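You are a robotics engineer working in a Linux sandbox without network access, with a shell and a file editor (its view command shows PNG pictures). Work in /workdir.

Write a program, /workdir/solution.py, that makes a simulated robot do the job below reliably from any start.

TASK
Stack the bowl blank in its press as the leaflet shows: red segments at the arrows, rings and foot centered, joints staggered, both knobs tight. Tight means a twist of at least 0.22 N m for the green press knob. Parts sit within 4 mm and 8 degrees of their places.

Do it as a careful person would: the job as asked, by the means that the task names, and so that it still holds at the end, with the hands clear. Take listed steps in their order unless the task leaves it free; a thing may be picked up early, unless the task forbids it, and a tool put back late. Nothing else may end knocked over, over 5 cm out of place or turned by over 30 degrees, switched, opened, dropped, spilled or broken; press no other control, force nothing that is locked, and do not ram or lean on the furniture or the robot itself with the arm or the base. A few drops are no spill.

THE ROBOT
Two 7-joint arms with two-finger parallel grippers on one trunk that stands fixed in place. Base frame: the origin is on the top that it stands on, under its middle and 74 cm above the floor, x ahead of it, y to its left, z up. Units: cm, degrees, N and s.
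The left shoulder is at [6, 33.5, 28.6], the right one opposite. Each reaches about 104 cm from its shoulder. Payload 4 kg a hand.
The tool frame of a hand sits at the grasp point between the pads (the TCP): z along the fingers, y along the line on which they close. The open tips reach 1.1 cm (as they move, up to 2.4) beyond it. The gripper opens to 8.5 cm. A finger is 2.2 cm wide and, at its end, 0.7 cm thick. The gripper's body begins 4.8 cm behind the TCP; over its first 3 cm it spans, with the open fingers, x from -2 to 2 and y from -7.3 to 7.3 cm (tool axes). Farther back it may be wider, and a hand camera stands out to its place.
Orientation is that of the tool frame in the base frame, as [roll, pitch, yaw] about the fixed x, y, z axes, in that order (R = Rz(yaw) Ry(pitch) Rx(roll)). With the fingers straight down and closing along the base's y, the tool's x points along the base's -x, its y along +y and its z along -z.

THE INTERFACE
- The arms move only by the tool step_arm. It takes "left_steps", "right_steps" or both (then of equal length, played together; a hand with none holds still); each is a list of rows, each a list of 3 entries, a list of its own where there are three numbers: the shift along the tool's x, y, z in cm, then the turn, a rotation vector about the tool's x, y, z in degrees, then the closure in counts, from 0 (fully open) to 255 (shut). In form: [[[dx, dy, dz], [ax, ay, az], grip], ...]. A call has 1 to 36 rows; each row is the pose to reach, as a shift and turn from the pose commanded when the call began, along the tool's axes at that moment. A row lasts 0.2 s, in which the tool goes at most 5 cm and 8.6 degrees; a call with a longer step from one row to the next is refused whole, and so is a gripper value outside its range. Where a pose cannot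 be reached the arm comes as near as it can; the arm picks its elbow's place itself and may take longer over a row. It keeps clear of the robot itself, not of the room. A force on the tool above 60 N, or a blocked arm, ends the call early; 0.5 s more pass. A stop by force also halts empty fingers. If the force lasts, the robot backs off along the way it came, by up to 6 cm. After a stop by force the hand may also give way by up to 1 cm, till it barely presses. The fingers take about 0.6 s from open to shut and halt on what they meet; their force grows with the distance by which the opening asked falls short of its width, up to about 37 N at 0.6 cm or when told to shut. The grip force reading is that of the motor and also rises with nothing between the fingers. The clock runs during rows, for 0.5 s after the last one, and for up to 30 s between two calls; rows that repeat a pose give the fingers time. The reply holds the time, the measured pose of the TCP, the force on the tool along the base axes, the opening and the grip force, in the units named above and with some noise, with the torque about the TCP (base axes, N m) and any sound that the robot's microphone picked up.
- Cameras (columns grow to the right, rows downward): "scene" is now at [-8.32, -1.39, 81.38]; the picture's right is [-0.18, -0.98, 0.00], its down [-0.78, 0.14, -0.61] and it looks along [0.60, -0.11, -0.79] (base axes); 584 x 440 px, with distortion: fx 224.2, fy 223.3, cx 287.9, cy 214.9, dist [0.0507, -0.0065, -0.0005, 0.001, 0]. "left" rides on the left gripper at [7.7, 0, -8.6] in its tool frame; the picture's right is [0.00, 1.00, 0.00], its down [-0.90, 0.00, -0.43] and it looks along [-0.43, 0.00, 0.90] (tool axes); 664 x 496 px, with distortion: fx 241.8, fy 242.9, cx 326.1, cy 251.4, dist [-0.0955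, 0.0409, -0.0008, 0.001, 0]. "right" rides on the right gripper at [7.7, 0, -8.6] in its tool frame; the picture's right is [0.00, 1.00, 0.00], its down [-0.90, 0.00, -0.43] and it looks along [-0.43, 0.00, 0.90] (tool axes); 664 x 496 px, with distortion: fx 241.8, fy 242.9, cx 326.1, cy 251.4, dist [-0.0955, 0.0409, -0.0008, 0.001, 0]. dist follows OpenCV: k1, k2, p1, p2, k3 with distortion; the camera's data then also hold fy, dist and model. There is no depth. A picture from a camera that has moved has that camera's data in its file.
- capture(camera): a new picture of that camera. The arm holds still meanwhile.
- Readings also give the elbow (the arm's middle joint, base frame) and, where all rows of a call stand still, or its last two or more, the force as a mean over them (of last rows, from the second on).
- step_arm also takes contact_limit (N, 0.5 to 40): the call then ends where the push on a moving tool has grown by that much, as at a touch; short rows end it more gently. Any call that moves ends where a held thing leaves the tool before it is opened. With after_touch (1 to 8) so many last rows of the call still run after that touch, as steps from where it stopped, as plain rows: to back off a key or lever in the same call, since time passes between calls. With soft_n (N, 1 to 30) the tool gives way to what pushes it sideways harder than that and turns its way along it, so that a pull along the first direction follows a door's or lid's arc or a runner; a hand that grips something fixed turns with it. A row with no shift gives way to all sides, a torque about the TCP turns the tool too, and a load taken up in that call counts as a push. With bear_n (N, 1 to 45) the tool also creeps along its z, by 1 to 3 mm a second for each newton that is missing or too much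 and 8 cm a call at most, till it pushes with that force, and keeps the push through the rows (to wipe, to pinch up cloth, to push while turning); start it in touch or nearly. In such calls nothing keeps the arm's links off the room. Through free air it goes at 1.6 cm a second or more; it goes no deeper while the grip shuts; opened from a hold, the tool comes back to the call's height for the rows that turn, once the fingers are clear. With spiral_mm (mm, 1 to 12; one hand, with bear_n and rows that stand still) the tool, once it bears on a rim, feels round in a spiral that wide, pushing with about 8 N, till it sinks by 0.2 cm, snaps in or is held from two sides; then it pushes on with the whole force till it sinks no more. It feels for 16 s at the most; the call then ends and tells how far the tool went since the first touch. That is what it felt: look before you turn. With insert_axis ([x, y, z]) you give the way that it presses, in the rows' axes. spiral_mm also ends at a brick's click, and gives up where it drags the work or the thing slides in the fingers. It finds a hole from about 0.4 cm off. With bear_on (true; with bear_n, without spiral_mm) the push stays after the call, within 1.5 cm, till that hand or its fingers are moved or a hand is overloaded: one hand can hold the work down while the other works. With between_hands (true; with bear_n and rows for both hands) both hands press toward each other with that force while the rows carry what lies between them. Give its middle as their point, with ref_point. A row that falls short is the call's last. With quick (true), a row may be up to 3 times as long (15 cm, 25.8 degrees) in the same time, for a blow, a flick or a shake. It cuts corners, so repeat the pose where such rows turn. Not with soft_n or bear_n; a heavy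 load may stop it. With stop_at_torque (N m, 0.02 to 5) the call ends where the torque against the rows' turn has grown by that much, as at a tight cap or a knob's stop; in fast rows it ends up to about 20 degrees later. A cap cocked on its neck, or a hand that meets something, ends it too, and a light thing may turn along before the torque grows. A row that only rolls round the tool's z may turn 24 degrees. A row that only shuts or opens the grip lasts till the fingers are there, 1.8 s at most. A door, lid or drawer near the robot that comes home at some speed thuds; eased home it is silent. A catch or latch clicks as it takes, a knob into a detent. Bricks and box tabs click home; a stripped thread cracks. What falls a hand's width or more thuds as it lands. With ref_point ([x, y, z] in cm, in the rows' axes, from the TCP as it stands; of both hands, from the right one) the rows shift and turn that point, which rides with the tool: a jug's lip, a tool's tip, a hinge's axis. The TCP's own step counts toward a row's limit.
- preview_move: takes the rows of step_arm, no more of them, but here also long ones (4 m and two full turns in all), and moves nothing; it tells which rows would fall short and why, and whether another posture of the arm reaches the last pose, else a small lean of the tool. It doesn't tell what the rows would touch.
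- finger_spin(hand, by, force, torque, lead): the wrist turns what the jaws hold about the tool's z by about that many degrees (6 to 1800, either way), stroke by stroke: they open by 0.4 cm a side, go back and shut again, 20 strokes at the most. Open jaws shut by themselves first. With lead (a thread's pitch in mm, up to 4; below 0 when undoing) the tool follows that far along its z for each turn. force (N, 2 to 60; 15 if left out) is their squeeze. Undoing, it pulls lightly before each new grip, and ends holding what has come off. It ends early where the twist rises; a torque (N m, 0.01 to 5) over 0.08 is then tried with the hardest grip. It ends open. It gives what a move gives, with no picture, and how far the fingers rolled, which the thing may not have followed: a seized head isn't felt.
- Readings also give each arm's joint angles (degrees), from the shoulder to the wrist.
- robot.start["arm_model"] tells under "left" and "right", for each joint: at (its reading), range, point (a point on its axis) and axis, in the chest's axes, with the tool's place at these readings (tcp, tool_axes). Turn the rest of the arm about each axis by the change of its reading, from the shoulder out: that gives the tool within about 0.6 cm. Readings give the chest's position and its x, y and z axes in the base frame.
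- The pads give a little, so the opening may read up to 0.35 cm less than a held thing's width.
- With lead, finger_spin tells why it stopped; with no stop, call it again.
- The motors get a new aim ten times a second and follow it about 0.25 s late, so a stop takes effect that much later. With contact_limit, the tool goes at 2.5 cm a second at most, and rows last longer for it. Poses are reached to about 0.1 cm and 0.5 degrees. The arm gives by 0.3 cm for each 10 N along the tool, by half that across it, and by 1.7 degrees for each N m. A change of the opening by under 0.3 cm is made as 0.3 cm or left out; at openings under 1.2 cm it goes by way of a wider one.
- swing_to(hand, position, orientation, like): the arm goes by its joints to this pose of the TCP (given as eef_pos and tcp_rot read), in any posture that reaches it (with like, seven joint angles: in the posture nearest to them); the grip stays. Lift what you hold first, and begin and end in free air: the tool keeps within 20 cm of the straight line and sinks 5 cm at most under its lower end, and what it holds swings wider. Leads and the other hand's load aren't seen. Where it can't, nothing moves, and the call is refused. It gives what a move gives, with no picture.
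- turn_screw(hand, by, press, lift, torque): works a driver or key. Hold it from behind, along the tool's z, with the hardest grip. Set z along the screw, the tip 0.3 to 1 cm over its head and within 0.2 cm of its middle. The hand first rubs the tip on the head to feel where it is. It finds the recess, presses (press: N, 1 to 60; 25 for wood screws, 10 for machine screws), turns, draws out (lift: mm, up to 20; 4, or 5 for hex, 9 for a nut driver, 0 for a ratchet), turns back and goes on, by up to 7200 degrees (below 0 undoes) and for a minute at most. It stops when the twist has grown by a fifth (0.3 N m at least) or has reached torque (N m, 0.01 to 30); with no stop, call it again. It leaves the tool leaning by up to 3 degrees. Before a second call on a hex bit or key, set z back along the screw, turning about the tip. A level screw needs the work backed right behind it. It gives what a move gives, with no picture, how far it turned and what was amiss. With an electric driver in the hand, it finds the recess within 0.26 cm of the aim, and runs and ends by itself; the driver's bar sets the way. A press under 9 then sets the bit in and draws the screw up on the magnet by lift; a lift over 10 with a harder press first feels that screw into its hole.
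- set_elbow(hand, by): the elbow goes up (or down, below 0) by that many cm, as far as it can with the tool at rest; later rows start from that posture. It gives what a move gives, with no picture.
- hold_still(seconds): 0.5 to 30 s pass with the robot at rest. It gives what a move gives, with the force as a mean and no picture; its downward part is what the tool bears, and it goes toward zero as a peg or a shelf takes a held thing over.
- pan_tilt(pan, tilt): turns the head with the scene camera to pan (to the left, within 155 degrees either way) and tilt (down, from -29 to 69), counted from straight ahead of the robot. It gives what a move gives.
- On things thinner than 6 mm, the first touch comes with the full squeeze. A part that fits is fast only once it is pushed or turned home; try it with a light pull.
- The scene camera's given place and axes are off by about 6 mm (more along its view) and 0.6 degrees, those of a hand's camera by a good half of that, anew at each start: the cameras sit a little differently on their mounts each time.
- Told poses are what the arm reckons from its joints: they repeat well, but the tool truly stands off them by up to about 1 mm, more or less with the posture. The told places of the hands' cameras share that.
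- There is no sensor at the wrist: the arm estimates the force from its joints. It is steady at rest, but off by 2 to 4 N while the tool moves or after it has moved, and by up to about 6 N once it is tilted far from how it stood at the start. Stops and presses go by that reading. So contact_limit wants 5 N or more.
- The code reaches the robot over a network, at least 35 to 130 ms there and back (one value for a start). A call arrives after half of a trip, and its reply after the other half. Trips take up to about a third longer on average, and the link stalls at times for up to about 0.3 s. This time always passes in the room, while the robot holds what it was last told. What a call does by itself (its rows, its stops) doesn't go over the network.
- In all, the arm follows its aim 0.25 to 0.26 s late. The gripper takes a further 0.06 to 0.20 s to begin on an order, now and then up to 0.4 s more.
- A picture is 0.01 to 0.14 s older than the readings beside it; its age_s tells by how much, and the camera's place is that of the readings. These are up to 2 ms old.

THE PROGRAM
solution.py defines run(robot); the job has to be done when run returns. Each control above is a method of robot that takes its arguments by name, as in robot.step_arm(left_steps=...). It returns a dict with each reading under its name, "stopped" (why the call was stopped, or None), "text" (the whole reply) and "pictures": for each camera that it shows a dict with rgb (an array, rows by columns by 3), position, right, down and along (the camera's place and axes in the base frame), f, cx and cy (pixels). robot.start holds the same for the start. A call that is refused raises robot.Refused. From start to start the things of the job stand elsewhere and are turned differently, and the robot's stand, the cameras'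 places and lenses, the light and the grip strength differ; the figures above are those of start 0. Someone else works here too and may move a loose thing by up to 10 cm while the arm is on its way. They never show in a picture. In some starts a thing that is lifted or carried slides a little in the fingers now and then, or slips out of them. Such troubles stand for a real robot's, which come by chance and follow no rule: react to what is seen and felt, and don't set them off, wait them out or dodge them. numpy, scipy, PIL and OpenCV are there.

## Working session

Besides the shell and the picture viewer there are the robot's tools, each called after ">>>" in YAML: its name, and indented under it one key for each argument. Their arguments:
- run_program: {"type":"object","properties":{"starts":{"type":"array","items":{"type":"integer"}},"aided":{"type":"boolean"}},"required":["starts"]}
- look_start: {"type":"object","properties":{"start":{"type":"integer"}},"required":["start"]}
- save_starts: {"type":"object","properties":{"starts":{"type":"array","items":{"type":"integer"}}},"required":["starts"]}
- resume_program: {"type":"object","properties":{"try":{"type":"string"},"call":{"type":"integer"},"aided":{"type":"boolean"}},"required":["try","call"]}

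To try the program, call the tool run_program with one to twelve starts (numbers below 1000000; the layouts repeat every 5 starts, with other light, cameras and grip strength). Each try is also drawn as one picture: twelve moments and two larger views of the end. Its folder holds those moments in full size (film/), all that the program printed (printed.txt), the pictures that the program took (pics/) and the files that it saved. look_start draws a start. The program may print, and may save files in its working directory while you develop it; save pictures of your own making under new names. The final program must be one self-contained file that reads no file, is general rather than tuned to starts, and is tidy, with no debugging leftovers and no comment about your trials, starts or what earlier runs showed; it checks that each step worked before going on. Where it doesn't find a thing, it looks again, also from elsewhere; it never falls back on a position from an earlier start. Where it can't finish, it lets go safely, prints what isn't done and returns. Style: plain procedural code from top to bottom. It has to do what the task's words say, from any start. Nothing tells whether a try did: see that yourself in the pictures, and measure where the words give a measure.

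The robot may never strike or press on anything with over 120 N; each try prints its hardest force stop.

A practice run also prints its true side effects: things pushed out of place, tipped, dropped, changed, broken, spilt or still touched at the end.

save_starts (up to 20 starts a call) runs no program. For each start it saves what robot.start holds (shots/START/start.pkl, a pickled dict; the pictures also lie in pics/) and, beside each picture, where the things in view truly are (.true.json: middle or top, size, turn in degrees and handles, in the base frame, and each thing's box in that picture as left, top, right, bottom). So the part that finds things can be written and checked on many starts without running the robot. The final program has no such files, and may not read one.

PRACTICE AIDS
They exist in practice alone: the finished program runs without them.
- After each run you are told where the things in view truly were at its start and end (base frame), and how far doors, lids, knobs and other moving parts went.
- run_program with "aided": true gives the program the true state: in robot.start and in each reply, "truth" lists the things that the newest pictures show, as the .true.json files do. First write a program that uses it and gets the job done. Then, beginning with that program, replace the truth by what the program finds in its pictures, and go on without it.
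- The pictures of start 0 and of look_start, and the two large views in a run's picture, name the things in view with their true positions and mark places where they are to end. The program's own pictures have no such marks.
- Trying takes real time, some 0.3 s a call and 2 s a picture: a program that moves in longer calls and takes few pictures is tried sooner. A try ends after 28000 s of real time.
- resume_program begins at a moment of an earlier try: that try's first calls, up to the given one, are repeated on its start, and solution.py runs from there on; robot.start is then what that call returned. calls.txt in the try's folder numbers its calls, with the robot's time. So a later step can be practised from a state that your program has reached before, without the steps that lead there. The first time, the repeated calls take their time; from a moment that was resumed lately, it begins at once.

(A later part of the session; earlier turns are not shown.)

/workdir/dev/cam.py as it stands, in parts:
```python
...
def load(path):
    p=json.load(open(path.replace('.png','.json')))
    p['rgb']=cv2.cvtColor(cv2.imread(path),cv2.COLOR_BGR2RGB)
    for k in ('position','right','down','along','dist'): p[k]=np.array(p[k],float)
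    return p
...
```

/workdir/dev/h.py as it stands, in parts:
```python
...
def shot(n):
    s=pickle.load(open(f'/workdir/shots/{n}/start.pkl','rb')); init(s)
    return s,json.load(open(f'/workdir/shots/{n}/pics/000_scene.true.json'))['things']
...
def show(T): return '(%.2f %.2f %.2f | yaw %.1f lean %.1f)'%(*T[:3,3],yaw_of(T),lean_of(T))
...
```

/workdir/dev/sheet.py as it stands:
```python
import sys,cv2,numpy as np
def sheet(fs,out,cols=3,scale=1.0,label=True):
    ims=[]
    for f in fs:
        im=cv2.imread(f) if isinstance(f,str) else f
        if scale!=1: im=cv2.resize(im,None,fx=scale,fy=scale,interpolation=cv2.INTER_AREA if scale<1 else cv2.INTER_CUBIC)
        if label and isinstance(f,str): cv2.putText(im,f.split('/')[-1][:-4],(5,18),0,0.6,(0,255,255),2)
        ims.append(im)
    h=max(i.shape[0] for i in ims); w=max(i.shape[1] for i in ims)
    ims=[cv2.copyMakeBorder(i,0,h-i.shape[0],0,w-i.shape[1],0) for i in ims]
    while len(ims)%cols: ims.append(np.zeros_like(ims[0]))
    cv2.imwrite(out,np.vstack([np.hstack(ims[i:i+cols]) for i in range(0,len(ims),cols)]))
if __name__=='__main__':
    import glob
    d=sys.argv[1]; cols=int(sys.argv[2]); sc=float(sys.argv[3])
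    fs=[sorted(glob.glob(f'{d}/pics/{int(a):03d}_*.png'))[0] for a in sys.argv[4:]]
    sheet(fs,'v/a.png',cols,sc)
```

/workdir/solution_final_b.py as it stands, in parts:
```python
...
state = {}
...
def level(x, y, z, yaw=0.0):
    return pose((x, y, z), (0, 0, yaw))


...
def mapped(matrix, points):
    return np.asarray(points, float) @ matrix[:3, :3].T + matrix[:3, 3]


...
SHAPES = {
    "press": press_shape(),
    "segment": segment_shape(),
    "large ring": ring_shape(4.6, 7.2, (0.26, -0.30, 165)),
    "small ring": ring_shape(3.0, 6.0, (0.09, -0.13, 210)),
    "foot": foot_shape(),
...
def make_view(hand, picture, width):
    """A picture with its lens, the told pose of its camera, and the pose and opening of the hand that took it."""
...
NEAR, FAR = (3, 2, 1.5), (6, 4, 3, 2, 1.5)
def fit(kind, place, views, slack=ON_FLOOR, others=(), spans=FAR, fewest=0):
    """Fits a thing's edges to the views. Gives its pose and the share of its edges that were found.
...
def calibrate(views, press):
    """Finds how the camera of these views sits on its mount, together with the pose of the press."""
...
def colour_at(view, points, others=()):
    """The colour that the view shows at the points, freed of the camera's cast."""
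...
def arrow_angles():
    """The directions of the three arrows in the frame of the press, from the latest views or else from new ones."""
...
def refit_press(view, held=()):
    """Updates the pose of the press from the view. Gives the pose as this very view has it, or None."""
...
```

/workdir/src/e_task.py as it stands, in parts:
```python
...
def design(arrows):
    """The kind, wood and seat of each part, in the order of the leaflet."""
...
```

View /workdir/v/a.png

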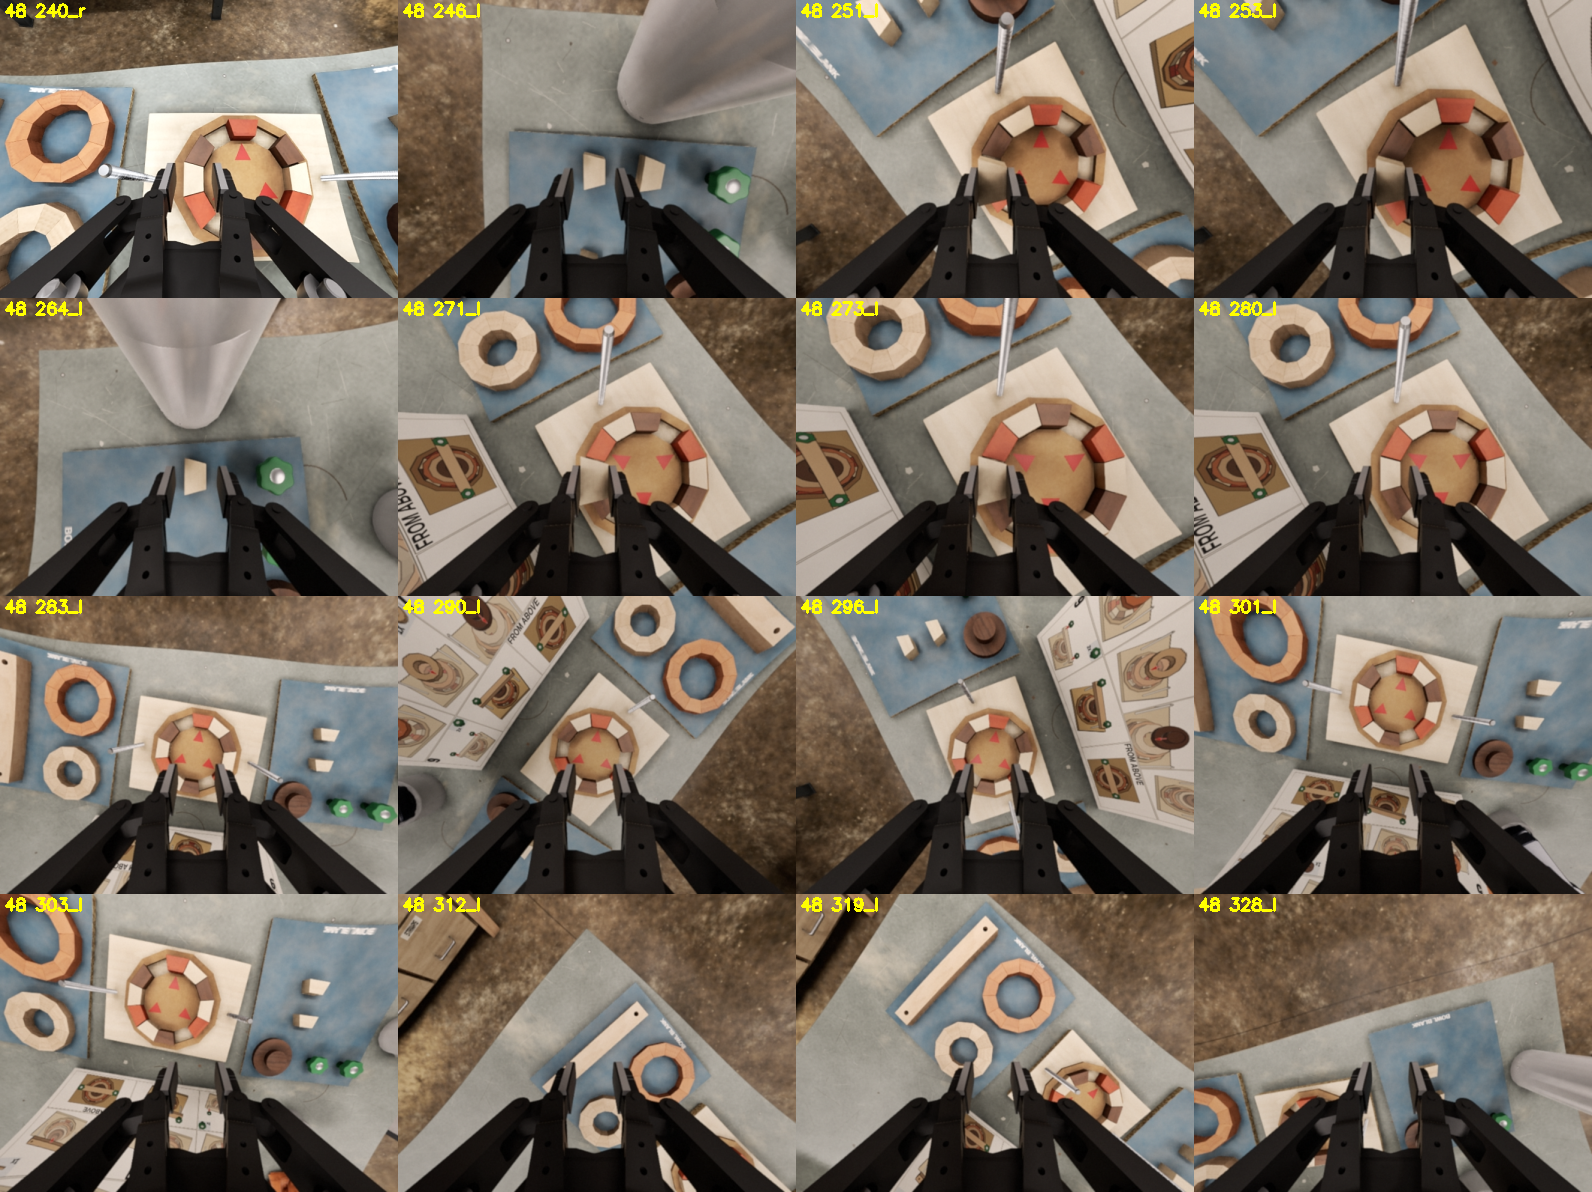

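```bash
cd /workdir; cat dev/r40.py; cat src/b_vision.py
```

```text
from h import *
import h
h.show=show
s,_=shot(0)
fs=sorted(glob.glob('/workdir/runs/033_start40/pics/*_left.png'))
def VV(n,w): return make_view('left',load(f'/workdir/runs/033_start40/pics/{n:03d}_left.png'),w)
ks=[int(os.path.basename(f)[:3]) for f in fs][1:5]
press,share=calibrate([VV(k,8.5) for k in ks],level(41.1,3.7,0,48)); print(show(press),share)
state.update(press=press,loose=[],stack=[('segment',seat) for k,w,seat in design(np.array([30,150,270]))[:12]])
tot=0
for n in (302,306,308,313,315,320,322):
    out=[]; h.log=lambda *a:out.append(a)
    r=verdicts(VV(n,3.2)); print(n,r); tot=tot+r*(n>302)
    for a in out:
        if a[0]=='   sits' and a[3] and not a[4]: print('    ',*a[1:])
print(tot)


# ---------------------------------------------------------------- seeing

def make_view(hand, picture, width):
    """A picture with its lens, the told pose of its camera, and the pose and opening of the hand that took it."""
    told = pose(picture["position"])
    told[:3, :3] = Rotation.from_matrix(np.array([picture[axis] for axis in ("right", "down", "along")]).T).as_matrix()
    lens = picture["f"], picture.get("fy", picture["f"]), picture["cx"], picture["cy"]
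    return dict(image=np.asarray(picture["rgb"], np.float32), lens=lens, dist=picture.get("dist", np.zeros(5)),
                told=told, tool=told @ inverse(state["camera on tool"].get(hand, np.eye(4))),
                hand=hand, width=round(width, 1))


def camera_of(view):
    return view["told"] @ state["mount"][view["hand"]]


def project(view, points, camera=None):
    """Pixels of points in the base frame; points outside the field of view land far off the picture."""
    camera = camera_of(view) if camera is None else camera
    local = (points - camera[:3, 3]) @ camera[:3, :3]
    depth = np.maximum(local[..., 2], 1e-3)
    x, y = np.clip(local[..., 0] / depth, -3, 3), np.clip(local[..., 1] / depth, -3, 3)
    k1, k2, p1, p2, k3 = view["dist"]
    r2 = x * x + y * y
    radial = 1 + np.minimum(r2, 4) * (k1 + np.minimum(r2, 4) * (k2 + np.minimum(r2, 4) * k3))
    fx, fy, cx, cy = view["lens"]
    return np.stack([fx * (x * radial + 2 * p1 * x * y + p2 * (r2 + 2 * x * x)) + cx,
                     fy * (y * radial + 2 * p2 * x * y + p1 * (r2 + 2 * y * y)) + cy], -1)


def sample(image, pixels):
    pixels = np.asarray(pixels, np.float32)
    return cv2.remap(image, pixels[..., 0], pixels[..., 1], cv2.INTER_CUBIC, borderMode=cv2.BORDER_REPLICATE)


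def entry(points, ends, place, solids, grow):
    """At which share of the way from each point to its end one meets the solids at this place; infinite if never."""
    to_local = inverse(place)
    points, ends = mapped(to_local, points), mapped(to_local, ends)
    result = np.full(len(points), np.inf)
    for planes in solids:
        start = points @ planes[:, :3].T + planes[:, 3] - grow
        rate = ends @ planes[:, :3].T + planes[:, 3] - grow - start
        cross = -start / np.where(np.abs(rate) < 1e-9, 1e-9, rate)
        inward = np.where(rate < -1e-9, cross, 0).max(1).clip(0)
        outward = np.where(rate >= -1e-9, cross, 1).min(1).clip(None, 1)
        result = np.where(inward < outward, np.minimum(result, inward), result)
    return result


def shadowed(points, eye, place, solids, grow):
    """Which points the solids at this place hide from the eye."""
    return np.isfinite(entry(points, eye, place, solids, grow))


def in_sight(view, points, others=()):
    """Which points are in the picture and hidden neither by the hand nor by the other things."""
    pixels = project(view, points)
    height, width = view["image"].shape[:2]
    seen = (pixels > 5).all(1) & (pixels < (width - 6, height - 6)).all(1)
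    eye = camera_of(view)[:3, 3]
    blockers = [(view["tool"], hand_solids(view["width"])[:-1], 0.15)]
    blockers += [(place, SHAPES[kind]["solids"], 0.08) for kind, place in others]
    for place, solids, grow in blockers:
        seen[seen] = ~shadowed(points[seen], eye, place, solids, grow)
    return seen


def visible_edges(view, kind, place, others=()):
    """The edge samples of a thing that the view should show. A wall seen very flat shows only its far edge."""
    edges, eye = SHAPES[kind]["edges"], camera_of(view)[:3, 3]
    sight = mapped(inverse(place), eye) - edges[:, :3]
    distance = np.linalg.norm(sight, axis=1)
    facing = (sight * edges[:, 6:9]).sum(1) / distance
    wall_pixels = facing * np.abs(edges[:, 9] * sight[:, 2]) / distance ** 2 * view["lens"][0]
    shown = np.where(edges[:, 9] * sight[:, 2] > 0, facing > 0, (wall_pixels <= 0) | (wall_pixels > 2))
    edges = edges[shown & (np.abs((sight * edges[:, 3:6]).sum(1)) < 0.93 * distance)]
    points = mapped(place, edges[:, :3])
    return edges[in_sight(view, points, others) & ~shadowed(points, eye, place, SHAPES[kind]["solids"], -0.02)]


def match_edges(view, place, edges, span):
    """For edge samples: the model point, an edge pixel within span pixels across it, and the edge's normal."""
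    if not len(edges):
        return np.zeros((0, 3)), np.zeros((0, 2)), np.zeros((0, 2))
    pixels = project(view, mapped(place, edges[:, :3]))
    along = project(view, mapped(place, edges[:, :3] + 0.01 * edges[:, 3:6])) - pixels
    along /= np.linalg.norm(along, axis=1)[:, None] + 1e-12
    across = along[:, ::-1] * (1, -1)
    steps = np.arange(-span - 1, span + 1.01, 0.25)
    profile = sum(sample(view["image"], (pixels + side * along)[:, None] + steps[:, None] * across[:, None])
                  for side in (-1, 0, 1)) / 3
    slope, steps = np.linalg.norm(profile[:, 4:] - profile[:, :-4], axis=2), steps[3:-3]
    before, here, after = slope[:, :-2], slope[:, 1:-1], slope[:, 2:]
    worth = np.where((here >= before) & (here > after), np.sqrt(here) * np.exp(-1.4 * (steps / span) ** 2), 0)
    rows, best = np.arange(len(edges)), worth.argmax(1)
    before, here, after = before[rows, best], here[rows, best], after[rows, best]
    offset = steps[best] + 0.125 * (before - after) / np.minimum(before - 2 * here + after, -1e-6)
    found = (worth.max(1) > 0) & (here > 5)
    return edges[found, :3], (pixels + offset[:, None] * across)[found], across[found]


def edge_errors(view, place, matches, camera=None):
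    points, pixels, across = matches
    return ((project(view, mapped(place, points), camera) - pixels) * across).sum(1)


def improved(errors, values, slack, span):
    """A few robust Gauss-Newton steps; the values are drawn toward zero as their slack tells."""
    for _ in range(3):
        now = errors(values)
        slopes = np.array([errors(values + 1e-3 * step) - now for step in np.eye(len(values))]).T / 1e-3
        weighted = slopes.T / (1 + (now / max(0.3, span / 4)) ** 2)
        stiffness = weighted @ slopes + np.diag(slack ** -2.0)
        values = values - np.linalg.solve(stiffness, weighted @ now + values / slack ** 2)
    return values


# The slack of a part that stands level, and the spans in pixels within which a fit looks for edges, round by round.
ON_FLOOR = np.array([2, 2, 0.08, 0.3, 0.3, 20])
NEAR, FAR = (3, 2, 1.5), (6, 4, 3, 2, 1.5)


def fit(kind, place, views, slack=ON_FLOOR, others=(), spans=FAR, fewest=0):
    """Fits a thing's edges to the views. Gives its pose and the share of its edges that were found.

    The slack tells how far it may shift along and turn about its own axes. The share
    counts on at least the fewest edge samples, so that a pose gains nothing by hiding some.
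    """
    def moved(change):
        return place @ pose(change[:3], change[3:])

    values = np.zeros(6)
    for span in spans:
        edges = [visible_edges(view, kind, moved(values), others) for view in views]
        matches = [match_edges(view, moved(values), rows, span) for view, rows in zip(views, edges)]

        def errors(trial):
            return np.concatenate([edge_errors(view, moved(trial), m) for view, m in zip(views, matches)])

        values = improved(errors, values, slack, span)
    expected = max(sum(len(rows) for rows in edges), fewest, 0.15 * len(SHAPES[kind]["edges"]))
    tolerance = max(0.7, 0.06 * views[0]["lens"][0] / apart(camera_of(views[0]), place))
    return moved(values), (np.abs(errors(values)) < tolerance).sum() / expected


def best_of(fits):
    return max(fits, key=lambda pair: pair[1], default=(None, 0))


def support(kind, place, view, others, fewest):
    """A quick score of a pose: how near the edges in the view lie to those of the thing."""
    edges = visible_edges(view, kind, place, others)
    errors = edge_errors(view, place, match_edges(view, place, edges, 3))
    return np.exp(-(errors / 1.8) ** 2).sum() / max(len(edges), fewest, 1)


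def best_fit(kind, expected, guesses, view, slack, others=()):
    """Fits the most promising of many guesses round the expected pose, and gives the best."""
    fewest = len(visible_edges(view, kind, expected, others))
    ranked = sorted(guesses, key=lambda guess: -support(kind, guess, view, others, fewest))
    return best_of(fit(kind, guess, [view], slack, others, (4,) + NEAR, fewest) for guess in ranked[:6])


def calibrate(views, press):
    """Finds how the camera of these views sits on its mount, together with the pose of the press."""
    hand = views[0]["hand"]
    slack = np.array([0.5] * 6 + [2, 2, 0.03, 0.03, 0.03, 5] + [0.03] * 6 * len(views))
    values = np.zeros(len(slack))
    for span in (10, 8, 6, 5, 4, 3, 2, 1.5, 1.5):
        now = nudged(press, values[6:12])
        matches = [match_edges(view, now, visible_edges(view, "press", now), span) for view in views]

        def errors(trial):
            mount, place = pose(trial[:3], trial[3:6]), nudged(press, trial[6:12])
            return np.concatenate([edge_errors(view, place, m, nudged(view["told"] @ mount, wobble))
                                   for view, m, wobble in zip(views, matches, trial[12:].reshape(-1, 6))])

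        values = improved(errors, values, slack, span)
        state["mount"][hand] = pose(values[:3], values[3:6])
    return nudged(press, values[6:12]), (np.abs(errors(values)) < 0.7).mean()


def shade(rgb):
    logs = np.log(np.maximum(rgb, 0) + 4)
    return np.stack([logs[..., 0] - logs[..., 1], logs[..., 2] - logs[..., 1], logs[..., 1]], -1)


def colour_at(view, points, others=()):
    """The colour that the view shows at the points, freed of the camera's cast."""
    points = points[in_sight(view, points, others)]
    if not len(points):
        return np.full(3, np.nan)
    pixels = sample(cv2.blur(view["image"], (3, 3)), project(view, points)[None])[0]
    return np.median(shade(pixels), 0) - state["tint"][view["hand"]]


def colour_miss(kind, colour):
    """How far a colour is from the nearest one of the kind, in steps of its usual spread. Glare bleaches it."""
    squares = []
    for red, blue, green in SHAPES[kind]["colours"]:
        brighter = colour[..., 2] - np.log(green + 4)
        fade, vivid = np.exp(-0.85 * np.maximum(brighter, 0)), np.hypot(red, blue)
        squares.append(((colour[..., 0] - red * fade) / (0.035 + 0.09 * vivid)) ** 2
                       + ((colour[..., 1] - blue * fade) / (0.05 + 0.1 * vivid)) ** 2 + (brighter / 0.3) ** 2)
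    return np.sqrt(np.min(squares, 0))


def colour_map(view, kind, image):
    """How well each pixel has a colour of the kind, from 0 to 1."""
    return 1 / (1 + (colour_miss(kind, shade(image) - state["tint"][view["hand"]]) / 3.5) ** 4)


def edge_maps(image):
    """For each of twelve directions, how clearly each pixel lies on an edge that runs that way, from 0 to 1."""
    d_row, d_column = np.gradient(image, axis=(0, 1))
    maps = []
    for angle in np.arange(12) * np.pi / 12:
        across = np.linalg.norm(np.sin(angle) * d_row - np.cos(angle) * d_column, axis=2)
        along = np.linalg.norm(np.cos(angle) * d_row + np.sin(angle) * d_column, axis=2)
        strength = np.maximum(across - along, 0)
        maps.append(strength / (strength + 6))
    return np.array(maps, np.float32)


def candidates(view, kind, floor, centre, radius, count):
    """Level poses of a kind on this floor whose outline and colour match the view best."""
    shape, cell = SHAPES[kind], 0.15
    outline, face = shape["outline"], shape["face"]
    border = int(np.linalg.norm(outline[:, :2], axis=1).max() / cell) + 2
    size = 2 * int(radius / cell) + 1
    line = (np.arange(size + 2 * border) - border - size // 2) * cell
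    xs, ys = np.meshgrid(centre[0] + line, centre[1] + line, indexing="ij")
    ground = np.stack([xs, ys, np.full(xs.shape, floor + outline[0, 2])], -1)
    overhead = cv2.GaussianBlur(sample(view["image"], project(view, ground)), (0, 0), 0.8)
    coarse = ground[::4, ::4]
    seen = in_sight(view, coarse.reshape(-1, 3)).reshape(coarse.shape[:2])
    seen = cv2.erode(seen.repeat(4, 0).repeat(4, 1).astype(np.uint8), np.ones((7, 7)))[:len(xs), :len(xs)] > 0
    edges = np.where(seen, edge_maps(overhead), 0.25).astype(np.float32)
    colours = np.where(seen, colour_map(view, kind, overhead), 0.3).astype(np.float32)

    def window(image, point):
        i, j = np.round(point[:2] / cell).astype(int) + border
        return image[i:i + size, j:j + size]

    best, best_yaw = np.zeros((size, size), np.float32), np.zeros((size, size))
    for yaw in np.arange(0, shape["period"], shape["yaw_step"]):
        turn = level(0, 0, 0, yaw)
        bins = np.round((np.degrees(np.arctan2(outline[:, 4], outline[:, 3])) + yaw) / 15).astype(int) % 12
        score = sum(window(edges[b], point) for b, point in zip(bins, mapped(turn, outline[:, :3]))) / len(outline)
        score *= sum(window(colours, point) for point in mapped(turn, face)) / len(face)
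        best_yaw[score > best] = yaw
        best = np.maximum(best, score)
    found = []
    while len(found) < count and best.max() > 0.2:
        i, j = np.unravel_index(best.argmax(), best.shape)
        found.append(level(xs[i + border, j + border], ys[i + border, j + border], floor, best_yaw[i, j]))
        cv2.circle(best, (int(j), int(i)), int(1.5 / cell), 0, -1)
    return found


def clues_in(view, kind, others):
    """What speaks for a part of the kind in a view: its colour, and edges that the other things don't account for."""
    known = np.zeros(view["image"].shape[:2], np.uint8)
    for index, (other, place) in enumerate(others):
        edges = visible_edges(view, other, place, others[:index] + others[index + 1:])
        ends = [project(view, mapped(place, edges[:, :3] + side * edges[:, 3:6])) for side in (-0.4, 0.4)]
        cv2.polylines(known, np.stack(ends, 1).round().astype(np.int32), False, 1, 3)
    image = cv2.GaussianBlur(view["image"], (0, 0), 0.7)
    sharp = np.minimum(edge_maps(image), np.where(known, 0.3, 1).astype(np.float32))
    broad = np.maximum(sharp, 0.7 * np.maximum(np.roll(sharp, 1, 0), np.roll(sharp, -1, 0)))
    broad = np.array([cv2.GaussianBlur(cv2.dilate(layer, np.ones((3, 3))), (0, 0), 1.5) for layer in broad])
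    return dict(view=view, sharp=sharp, broad=broad, busy=sharp.max(0), colours=colour_map(view, kind, image))


@functools.lru_cache(maxsize=None)
def aspects(kind):
    """Some edge samples of a kind, directions from all round, and which of the samples show from each direction."""
    edges = SHAPES[kind]["edges"][np.linspace(0, len(SHAPES[kind]["edges"]) - 1, 50).astype(int)]
    sides = Rotation.random(300, 0).apply((0, 0, 1))
    hidden = [shadowed(edges[:, :3], 100 * side, np.eye(4), SHAPES[kind]["solids"], -0.02) for side in sides]
    return edges, sides, ~np.array(hidden)


def likeness(kind, places, clues, grain):
    """Scores many poses of a part at once, by the sharp or the broad edges of the clues."""
    edges, sides, showing = aspects(kind)
    points, ahead, inner = (local @ places[:, :3, :3].transpose(0, 2, 1) + places[:, None, :3, 3]
                            for local in (edges[:, :3], edges[:, :3] + 0.05 * edges[:, 3:6], core(kind)[::2]))
    total = 0
    for clue in clues:
        view = clue["view"]
        pixels, limit = project(view, points), np.array(view["image"].shape[1::-1]) - 1
        bins = np.round(np.arctan2(*(project(view, ahead) - pixels).T) * 12 / np.pi).astype(int) % 12
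        (x, y), (u, v) = (np.clip(p.round(), 0, limit).astype(int).T for p in (pixels, project(view, inner)))
        sight = np.einsum("ni,nij->nj", camera_of(view)[:3, 3] - places[:, :3, 3], places[:, :3, :3])
        shown = showing[(sight @ sides.T).argmax(1)].T
        total += np.average(clue[grain][bins, y, x], 0, shown) * clue["colours"][v, u].mean(0)
    return total / len(clues)


def tumbles(kind, place):
    """The poses that a part may have after a fall, with each of its sides up, round the same middle."""
    turns = [(0, 0, 0), (90, 0, 0)] if kind == "bar" else [(0, 0, 0)]
    if kind in ("segment", "knob"):
        turns = Rotation.create_group("O").as_rotvec(degrees=True)
    centre = pose(middle(kind, np.eye(4)))
    return np.array([place @ centre @ pose(turn=turn) @ inverse(centre) for turn in turns])


def climb(kind, guess, clues):
    """The poses near the guess that match the clues best, found by random steps that grow finer."""
    centre, chance = pose(middle(kind, np.eye(4))), np.random.default_rng(0)
    points = SHAPES[kind]["edges"][:, :3] - centre[:3, 3]
    arms = np.array([np.linalg.norm(np.delete(points, axis, 1), axis=1).max() for axis in range(3)])
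    places = np.resize(tumbles(kind, guess), (96, 4, 4))
    for count, step in ((96, 0.9), (64, 0.5), (48, 0.35), (32, 0.25), (24, 0.18), (16, 0.12), (12, 0.08)):
        changes = np.tile(np.eye(4), (count * 40, 1, 1))
        changes[:, :3, 3] = chance.normal(0, step, (count * 40, 3))
        changes[:, :3, :3] = Rotation.from_rotvec(chance.normal(0, step, (count * 40, 3)) / arms).as_matrix()
        changes[::40] = np.eye(4)
        trials = places[:count].repeat(40, 0) @ centre @ changes @ inverse(centre)
        scores = likeness(kind, trials, clues, "broad" if step > 0.2 else "sharp").reshape(count, 40)
        places = trials[40 * np.arange(count) + scores.argmax(1)][np.argsort(-scores.max(1))]
    return places[:(scores.max(1) > 0.33).sum()]


def fit_any_pose(kind, guess, clues, others):
    """Fits a part that may lie on any side or lean. Gives its pose and the share of its edges that were found."""
    def best(places):
        fits = [fit(kind, place, views, np.array([0.4, 0.4, 0.4, 8, 8, 8]), others, (4,) + NEAR) for place in places]
        return best_of(fits) if fits else (guess, 0)

    def patterned(place):
        pixels = [project(view, mapped(place, core(kind)))[None] for view in views]
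        return kind != "knob" and np.median([sample(clue["busy"], at) for clue, at in zip(clues, pixels)]) > 0.5

    views = [clue["view"] for clue in clues]
    place, share = best([place for place in climb(kind, guess, clues)[:6] if not patterned(place)])
    if share > 0.6:
        alike = tumbles(kind, place)
        place, share = best(alike[np.argsort(-likeness(kind, alike, clues, "broad"))[:8]])
        top = pose((*middle(kind, place)[:2], heights(kind, place).max()))
        leans = [pose(turn=(x, y, 0)) for x in (-15, 0, 15) for y in (-15, 0, 15)]
        place, share = best([top @ lean @ inverse(top) @ place for lean in leans])
    return place, 0 if patterned(place) or heights(kind, place).min() < -0.4 else share
```

```bash
cd /workdir; cat src/a_shapes.py
```

```text
"""Stacks the segmented bowl blank in its press and clamps it.

The program measures the press and reads its arrows, fills the seats of the leaflet one by one,
and tightens the two knobs in turn. Every thing is found by matching its edges in the pictures
of the hand cameras. Each part is looked at before it is taken, in the hand, and in its seat.

Lengths are in cm and angles in degrees. A pose is a 4 x 4 matrix.
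"""
import functools
import itertools

import cv2
import numpy as np
from scipy.optimize import linear_sum_assignment
from scipy.spatial import ConvexHull
from scipy.spatial.transform import Rotation

# What the program knows as it goes; begin() tells what it holds.
state = {}


# ---------------------------------------------------------------- geometry

def pose(position=(0, 0, 0), turn=(0, 0, 0)):
    matrix = np.eye(4)
    matrix[:3, :3] = cv2.Rodrigues(np.radians(np.asarray(turn, float)))[0]
    matrix[:3, 3] = position
    return matrix


def level(x, y, z, yaw=0.0):
    return pose((x, y, z), (0, 0, yaw))


def inverse(matrix):
    return np.linalg.inv(matrix)


def mapped(matrix, points):
    return np.asarray(points, float) @ matrix[:3, :3].T + matrix[:3, 3]


def shifted(matrix, by):
    return pose(by) @ matrix


def nudged(matrix, change):
    """The pose shifted by change[:3] and turned about its own origin by change[3:], in base axes."""
    result = pose(turn=change[3:]) @ matrix
    result[:3, 3] = matrix[:3, 3] + change[:3]
    return result


def raised(matrix, z):
    return shifted(matrix, (0, 0, z - matrix[2, 3]))


def turn_of(matrix):
    return Rotation.from_matrix(matrix[:3, :3]).as_rotvec(degrees=True)


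def difference(matrix, other):
    """The change that nudges the other pose into this one."""
    return np.r_[matrix[:3, 3] - other[:3, 3], turn_of(matrix @ inverse(other))]


def yaw_of(matrix):
    return np.degrees(np.arctan2(matrix[1, 0], matrix[0, 0]))


def lean_of(matrix):
    return np.degrees(np.arccos(np.clip(matrix[2, 2], -1, 1)))


def wrapped(angle, period=360.0):
    return (angle + period / 2) % period - period / 2


def apart(first, second):
    return np.linalg.norm(first[:3, 3] - second[:3, 3])


# ---------------------------------------------------------------- the things

MAT_TOP, BOARD_TOP, FENCE_TOP, ROD_TOP = 0.9, 2.1, 2.7, 14.1
ROD_X, ROD_RADIUS, THREAD_MM = 11.5, 0.4, 1.25
GROOVE_RADIUS = 6.6
REVERSIBLE = ("segment", "large ring", "small ring", "bar")
PARTS = {"knob": 2, "bar": 1, "foot": 1, "small ring": 1, "large ring": 1, "segment": 12}
SEGMENT = np.array([[1.2, -2.05], [1.2, 2.05], [-1.2, 1.41], [-1.2, -1.41]])
# Colours are log(red / green), log(blue / green) and the green value.
WOODS = [(0.61, -0.28, 105), (0.27, -0.20, 100), (0.04, -0.08, 220)]


def polygon(sides, apothem):
    angles = (np.arange(sides) + 0.5) * 2 * np.pi / sides
    return np.c_[np.cos(angles), np.sin(angles)] * apothem / np.cos(np.pi / sides)


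def rectangle(half_x, half_y):
    return polygon(4, 1) * (half_x, half_y)


def at_height(outline, z):
    return np.c_[outline, np.full(len(outline), float(z))]


def solid(corners):
    """The planes of the convex body round the corners; inside, all of them read below zero."""
    return np.unique(ConvexHull(corners).equations.round(5), axis=0)


def prism(outline, low, high):
    return solid(np.vstack([at_height(outline, low), at_height(outline, high)]))


def hoop(inner, outer, low, high):
    inside, outside = polygon(12, inner), polygon(12, outer)
    return [prism(np.array([inside[i - 1], inside[i], outside[i], outside[i - 1]]), low, high) for i in range(12)]


def rim(outline, z, step, facing=0, rise=0):
    """Samples of a level edge, as rows of: point, direction, its wall's normal, the rise to that wall's other edge."""
    rows = []
    for start, end in zip(outline, np.roll(outline, -1, 0)):
        length = np.linalg.norm(end - start)
        dx, dy = (end - start) / length
        count = max(1, round(length / step) - 1)
        for share in (np.arange(count) + 1) / (count + 1):
            rows.append([*(start + share * (end - start)), z, dx, dy, 0, facing * dy, -facing * dx, 0, rise])
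    return np.array(rows)


def wall(outline, low, high, step, facing=1):
    return np.vstack([rim(outline, high, step, facing, low - high), rim(outline, low, step, facing, high - low)])


def turned(step):
    return [level(0, 0, 0, angle) for angle in range(0, 360, step)]


# A shape holds: edges and solids to fit it by; outline, face and colours to search for it by, in steps of
# yaw_step over its period; and alike, the poses of the thing in the shape's frame that look the same.

def segment_shape():
    uprights = [[x, y, z, 0, 0, 1, 0, 0, 0, 0] for x, y in SEGMENT for z in np.linspace(0.4, 1.8, 5)]
    return dict(edges=np.vstack([wall(SEGMENT, 0, 2.2, 0.24), uprights]), solids=[prism(SEGMENT, 0, 2.2)],
                outline=rim(SEGMENT, 2.2, 0.5), face=at_height(np.vstack([0.3 * SEGMENT, 0.7 * SEGMENT]), 2.2),
                colours=WOODS, period=360, yaw_step=8, height=2.2, alike=turned(360))


def ring_shape(inner, outer, colour):
    inside, outside = polygon(12, inner), polygon(12, outer)
    return dict(edges=np.vstack([wall(outside, 0, 1.8, 0.6), wall(inside, 0, 1.8, 0.45, -1)]),
                solids=hoop(inner, outer, 0, 1.8), outline=np.vstack([rim(outside, 1.8, 1.2), rim(inside, 1.8, 0.8)]),
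                face=at_height(polygon(12, (inner + outer) / 2), 1.8),
                colours=[colour], period=30, yaw_step=5, height=1.8, alike=turned(30))


def foot_shape():
    disc, tenon = polygon(64, 4.4), polygon(40, 2.2)
    return dict(edges=np.vstack([wall(disc, 0, 1.2, 1), rim(tenon, 2.8, 1)]),
                solids=[prism(polygon(16, 4.3), 0, 1.2), prism(polygon(16, 2.15), 1.2, 2.8)],
                outline=rim(disc, 1.2, 1), face=at_height(np.vstack([polygon(8, 3.6), polygon(4, 1)]), 1.2),
                colours=[(0.30, -0.20, 75)], period=1, yaw_step=1, height=2.8, alike=turned(30))


def bar_shape():
    outline, hole = rectangle(13.3, 1.8), polygon(12, 0.48)
    holes = [rim(hole + (x, 0), 2.2, 1) for x in (-ROD_X, ROD_X)]
    ends = [row for row in wall(outline, 0, 2.2, 0.3) if abs(row[4]) > 0.5]
    sides = [row for row in wall(outline, 0, 2.2, 0.8) if abs(row[4]) < 0.5]
    return dict(edges=np.vstack([ends, sides, *holes]), solids=[prism(outline, 0, 2.2)],
                outline=np.vstack([rim(outline, 2.2, 2), [row for row in ends if row[2] > 0]]),
                face=at_height(np.c_[np.linspace(-10, 10, 9), np.zeros(9)], 2.2),
                colours=[(0.09, -0.15, 205)], period=180, yaw_step=1.5, height=2.2, alike=turned(180))


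def knob_shape():
    angles = np.arange(48) * np.pi / 24
    head = np.c_[np.cos(angles), np.sin(angles)] * (1.92 + 0.15 * np.cos(6 * angles))[:, None]
    cap, hub = rim(polygon(20, 0.84), 3.1, 1), rim(polygon(16, 0.8), 0, 1, 1, 1.9)
    inside = [at_height(polygon(16, 1.5), 2.45), at_height(polygon(4, 0.4), 0.4), at_height(polygon(4, 0.4), 1.1)]
    return dict(edges=np.vstack([wall(head, 1.92, 3.0, 1), cap, hub]),
                solids=[prism(polygon(12, 1.75), 1.92, 3.0), prism(polygon(12, 0.77), 0, 1.92)],
                outline=rim(head, 3.0, 1), face=at_height(polygon(8, 1.3), 3.0), core=np.vstack(inside),
                colours=[(-0.60, -0.40, 135), (-0.80, -0.55, 80)], period=60, yaw_step=10, height=3.0, alike=turned(60))


def press_shape():
    board, outer, inner, disc = rectangle(13.5, 10), polygon(12, 9.23), polygon(12, 7.9), polygon(12, 5.35)
    rods = [prism(polygon(8, ROD_RADIUS) + (x, 0), BOARD_TOP, ROD_TOP) for x in (-ROD_X, ROD_X)]
    edges = [rim(board, BOARD_TOP, 1.2), wall(outer, BOARD_TOP, FENCE_TOP, 0.7),
             wall(inner, BOARD_TOP, FENCE_TOP, 0.7, -1), wall(disc, BOARD_TOP, FENCE_TOP, 0.6)]
    shafts = [(x, 0, z) for x in (-ROD_X, ROD_X) for z in np.arange(ROD_TOP, BOARD_TOP, -0.5)]
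    return dict(edges=np.vstack(edges), spikes=np.vstack([at_height(polygon(4, 0.3), 0) + point for point in shafts]),
                solids=[prism(board, 0, BOARD_TOP), prism(disc, BOARD_TOP, FENCE_TOP), *rods,
                        *hoop(7.9, 9.23, BOARD_TOP, FENCE_TOP)],
                outline=np.vstack([rim(o, FENCE_TOP, 3) for o in (outer, inner, disc, board)]),
                face=at_height(np.vstack([polygon(12, 8.3), polygon(6, 1.5)]), FENCE_TOP),
                colours=[(0.20, -0.35, 155)], period=180, yaw_step=3, height=FENCE_TOP)


SHAPES = {
    "press": press_shape(),
    "segment": segment_shape(),
    "large ring": ring_shape(4.6, 7.2, (0.26, -0.30, 165)),
    "small ring": ring_shape(3.0, 6.0, (0.09, -0.13, 210)),
    "foot": foot_shape(),
    "bar": bar_shape(),
    "knob": knob_shape(),
}


def core(kind):
    """Points inside a thing."""
    return SHAPES[kind].get("core", np.vstack([SHAPES[kind]["face"] * (1, 1, share) for share in (0.3, 0.6, 0.9)]))


def middle(kind, place):
    return mapped(place, (0, 0, SHAPES[kind]["height"] / 2))


def heights(kind, place):
    return mapped(place, SHAPES[kind]["edges"][:, :3])[:, 2]


def twins(kind):
    """All poses of a part in its own frame that look the same, upside down too."""
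    flips = [pose((0, 0, SHAPES[kind]["height"]), (180, 0, 0))] * (kind in REVERSIBLE)
    return [flip @ alike for flip in [np.eye(4)] + flips for alike in SHAPES[kind]["alike"]]


def radius_of(kind):
    return np.linalg.norm(SHAPES[kind]["edges"][:, :2], axis=1).max()


def tip_length(width):
    """How far the finger tips reach beyond the grasp point at this opening."""
    return np.sqrt(5.75 ** 2 - (width / 2 - 0.565) ** 2) - 3.3


@functools.lru_cache(maxsize=None)
def hand_corners(width):
    """The hand as convex bodies in the tool frame, the two pads first."""
    half, tip = width / 2, tip_length(width)
    pad = [(half, tip), (half + 0.7, tip), (half + 0.9, tip - 3.75), (half, tip - 3.75)]
    finger = [(half + y, tip - z) for y, z in ((0, 3.6), (1.5, 3.6), (3.1, 4.9), (3.1, 5.6), (0, 5.6))]
    knuckle = (6.4 + 0.15 * (width - 2.4), -6.9)
    links = [(half, tip - 5.0), (half + 3.1, tip - 5.0), knuckle, (4.0, -10), (0.5, -10), (0.5, -8)]
    jaws = [[(x, side * y, z) for x in (-depth, depth) for y, z in outline]
            for outline, depth in ((pad, 1.1), (finger, 1.4), (links, 1.95)) for side in (-1, 1)]
    palm = [(x, y, z) for x, y in rectangle(2, 4) for z in (-5.6, -10)]
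    wrist = [(x, y, z) for x, y in polygon(12, 4.2) for z in (-8.5, -31)]
    camera = [(x, y, z) for x in (3, 10) for y in (-2.3, 2.3) for z in (-8.5, -14)]
    return [np.array(body, float) for body in jaws + [palm, wrist, camera]]


@functools.lru_cache(maxsize=None)
def hand_solids(width):
    return [solid(corners) for corners in hand_corners(width)]
```

```bash
cd /workdir; cat dev/h.py; grep -n "surroundings\|def stacked\|def vacant\|def lacking\|def unplaced" src/c_motion.py | head; sed -n '/^def stacked/,/^def cloud/p' src/c_motion.py | head -80
```

```text
import sys,glob,json,pickle,time,importlib,os
sys.path.insert(0,'/workdir/dev'); sys.path.insert(0,'/workdir')
import numpy as np, cv2
np.set_printoptions(suppress=True,precision=2,linewidth=200)
exec(''.join(open(f).read() for f in sorted(glob.glob('/workdir/src/[a-e]_*.py'))))
from sheet import sheet
from cam import load
def init(start):
    state.clear(); state.update({'camera on tool':{},'mount':{h:np.eye(4) for h in('left','right')},'tint':{h:np.zeros(3) for h in('left','right')}})
    for h in ('left','right'):
        T=pose(start[h+'_eef_pos']); T[:3,:3]=Rotation.from_euler('xyz',start[h+'_tcp_rot'],degrees=True).as_matrix()
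        state['camera on tool'][h]=inverse(T)@make_view(h,start['pictures'][h],8.5)['told']
def shot(n):
    s=pickle.load(open(f'/workdir/shots/{n}/start.pkl','rb')); init(s)
    return s,json.load(open(f'/workdir/shots/{n}/pics/000_scene.true.json'))['things']
def V(run,n,width=8.5):
    f=glob.glob(f'/workdir/runs/{run:03d}_*/pics/{n:03d}_*.png')[0]
    return make_view(f.split('_')[-1][:-4],load(f),width)
def log(*a): print(*a)
def draw(view,items,sc=2,others=(),hand=False,crop=None,held=False):
    im=cv2.resize(np.clip(view['image'][...,::-1],0,255).astype(np.uint8),None,fx=sc,fy=sc,interpolation=cv2.INTER_CUBIC)
    P=[]
    for kind,place in items:
        e=visible_edges(view,kind,place,others); uv=project(view,mapped(place,e[:,:3])); P.append(uv)
        for q in (uv+0.5)*sc-0.5: cv2.circle(im,tuple((q*16).astype(int).tolist()),int(12+3*sc),(255,255,0),-1,cv2.LINE_AA,4)
    if hand:
        for c in hand_corners(view['width'])[:-2]:
            uv=project(view,mapped(view['tool'],c)); cv2.polylines(im,[cv2.convexHull(((uv+.5)*sc).astype(np.int32))],True,(0,255,0),1)
    if crop and P and len(np.vstack(P)):
        P=np.vstack(P); lo=np.maximum((P.min(0)-crop)*sc,0).astype(int); hi=((P.max(0)+crop)*sc).astype(int); im=im[lo[1]:hi[1],lo[0]:hi[0]]
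    return im
def show(T): return '(%.2f %.2f %.2f | yaw %.1f lean %.1f)'%(*T[:3,3],yaw_of(T),lean_of(T))
SH=[0,1,2,3,4,6,7,8,9,10,11,12,13,14,17,18,19]
8:def stacked():
16:def surroundings(*without):
24:def vacant():
29:def unplaced(kind):
33:def lacking(kind):
215:    points, goal = cloud(surroundings()), legs[-1][-1]
def stacked():
    return [(kind, state["press"] @ place) for kind, place in state["stack"]]


def loose_but(parts):
    return [part for part in state["loose"] if not any(part is other for other in parts)]


def surroundings(*without):
    return [("press", state["press"])] + stacked() + [(part["kind"], part["pose"]) for part in loose_but(without)]


def loose(kind):
    return [part for part in state["loose"] if part["kind"] == kind]


def vacant():
    """The kinds, woods and seats of the design that are still to be filled, in their order."""
    return [step for step in state["design"] if all(apart(step[2], seat) > 1 for _, seat in state["stack"])]


def unplaced(kind):
    return PARTS[kind] - sum(other == kind for other, _ in state["stack"])


def lacking(kind):
    """How many parts of a kind are neither in the stack nor known to lie somewhere."""
    return unplaced(kind) - len(loose(kind))


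def overlapping(kind, place, other_kind, other_place):
    for (a, at), (b, bt) in (((kind, place), (other_kind, other_place)), ((other_kind, other_place), (kind, place))):
        points = mapped(inverse(bt) @ at, core(a))
        if any(((points @ planes[:, :3].T + planes[:, 3]).max(1) < 0).any() for planes in SHAPES[b]["solids"]):
            return True
    return False


def cloud(things):
```

```bash
cd /workdir; cat > dev/r48.py <<'EOF'
from h import *
import h
h.show=show
s,_=shot(3)
D='/workdir/runs/036_start48/pics/'
def VV(n,w):
    f=glob.glob(D+f'{n:03d}_*.png')[0]; return make_view(f.split('_')[-1][:-4],load(f),w)
press,share=calibrate([VV(k,8.5) for k in (4,7,9,13)],level(42.7,3.2,0,-50)); print(show(press),share)
if share<0.8:
    for y in range(0,180,10):
        state['mount']['left']=np.eye(4)
        press,share=calibrate([VV(k,8.5) for k in (4,7,9,13)],level(42.7,3.2,0,y))
        if share>0.85: break
    print(show(press),share)
state.update(press=press,loose=[],views=[VV(k,8.5) for k in (4,7,9,13)])
arrows=arrow_angles(); print(arrows)
des=design(arrows)
v=VV(303,3.2)
state['stack']=[]
refit_press(v)
seated=[]
for k,w,seat in des[:12]:
    pl,sh=fit(k,state['press']@seat,[v],np.array([0.5, 0.5, 0.15, 2, 2, 5]),[('press',state['press'])],NEAR)
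    print(w,show(seat),'%.2f'%sh, colour_at(v,mapped(state['press']@seat,SHAPES['segment']['face'])))
pickle.dump((state['press'],state['mount'],des),open('/tmp/r48.pkl','wb'))
EOF
cd dev; python3 r48.py 2>&1 | tail -22
```

```text
(42.63 3.31 -0.02 | yaw -49.6 lean 0.0) 0.9454545454545454
arrows [0.73 0.04 0.04 0.05 0.89 0.06 0.06 0.07 0.94 0.06 0.04 0.04] 0
[  0 120 240]
press (42.66 3.30 -0.06 | yaw -49.4 lean 0.0) 0.51
NOTE press again (42.66 3.30 -0.06 | yaw 40.5 lean 0.1) 0.75
red (6.60 0.00 2.10 | yaw 0.0 lean 0.0) 1.00 [ 0.09 -0.11  5.38]
red (-3.30 5.72 2.10 | yaw 120.0 lean 0.0) 0.98 [ 0.13 -0.16  5.13]
red (-3.30 -5.72 2.10 | yaw -120.0 lean 0.0) 1.00 [ 0.08 -0.09  5.41]
dark (3.30 5.72 2.10 | yaw 60.0 lean 0.0) 1.00 [ 0.08 -0.1   5.39]
dark (-6.60 0.00 2.10 | yaw 180.0 lean 0.0) 1.00 [ 0.08 -0.1   5.4 ]
dark (3.30 -5.72 2.10 | yaw -60.0 lean 0.0) 0.40 [ 0.15 -0.18  4.99]
pale (5.72 3.30 2.10 | yaw 30.0 lean 0.0) 0.95 [ 0.59 -0.32  4.78]
pale (-5.72 3.30 2.10 | yaw 150.0 lean 0.0) 0.96 [ 0.63 -0.31  4.73]
pale (-0.00 -6.60 2.10 | yaw -90.0 lean 0.0) 0.93 [ 0.51 -0.25  4.89]
pale (0.00 6.60 2.10 | yaw 90.0 lean 0.0) 0.78 [ 0.34 -0.22  4.66]
pale (-5.72 -3.30 2.10 | yaw -150.0 lean 0.0) 0.88 [ 0.32 -0.2   4.7 ]
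pale (5.72 -3.30 2.10 | yaw -30.0 lean 0.0) 0.98 [ 0.31 -0.21  4.74]
```

```bash
cd /workdir/dev; cat > r48.py <<'EOF'
from h import *
import h
h.show=show
s,_=shot(3)
D='/workdir/runs/036_start48/pics/'
def VV(n,w):
    f=glob.glob(D+f'{n:03d}_*.png')[0]; return make_view(f.split('_')[-1][:-4],load(f),w)
press,share=calibrate([VV(k,8.5) for k in (4,7,9,13)],level(42.7,3.2,0,40)); print(show(press),share)
state.update(press=press,loose=[],views=[VV(k,8.5) for k in (4,7,9,13)])
arrows=arrow_angles(); print(arrows)
des=design(arrows)
v=VV(303,3.2)
state['stack']=[]
for k,w,seat in des[:12]:
    pl,sh=fit(k,state['press']@seat,[v],np.array([0.5, 0.5, 0.15, 2, 2, 5]),[('press',state['press'])],NEAR)
    print(w,show(seat),'%.2f'%sh, colour_at(v,mapped(state['press']@seat,SHAPES['segment']['face'])))
pickle.dump((state['press'],state['mount'],des),open('/tmp/r48.pkl','wb'))
EOF
python3 r48.py 2>&1 | tail -22
```

```text
(42.63 3.31 -0.02 | yaw 40.4 lean 0.0) 0.9710578842315369
arrows [0.05 0.89 0.06 0.06 0.07 0.94 0.06 0.04 0.04 0.73 0.04 0.04] 30
[ 30 150 270]
red (5.72 3.30 2.10 | yaw 30.0 lean 0.0) 0.95 [ 0.59 -0.32  4.78]
red (-5.72 3.30 2.10 | yaw 150.0 lean 0.0) 1.00 [ 0.62 -0.31  4.74]
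red (-0.00 -6.60 2.10 | yaw -90.0 lean 0.0) 0.93 [ 0.51 -0.25  4.89]
dark (0.00 6.60 2.10 | yaw 90.0 lean 0.0) 0.76 [ 0.34 -0.22  4.67]
dark (-5.72 -3.30 2.10 | yaw -150.0 lean 0.0) 0.88 [ 0.32 -0.2   4.7 ]
dark (5.72 -3.30 2.10 | yaw -30.0 lean 0.0) 0.98 [ 0.31 -0.21  4.74]
pale (3.30 5.72 2.10 | yaw 60.0 lean 0.0) 1.00 [ 0.08 -0.1   5.39]
pale (-6.60 0.00 2.10 | yaw 180.0 lean 0.0) 1.00 [ 0.08 -0.1   5.4 ]
pale (3.30 -5.72 2.10 | yaw -60.0 lean 0.0) 0.38 [ 0.14 -0.18  5.01]
pale (-3.30 5.72 2.10 | yaw 120.0 lean 0.0) 0.98 [ 0.13 -0.16  5.12]
pale (-3.30 -5.72 2.10 | yaw -120.0 lean 0.0) 1.00 [ 0.08 -0.1   5.41]
pale (6.60 -0.00 2.10 | yaw -0.0 lean 0.0) 1.00 [ 0.09 -0.11  5.38]
```

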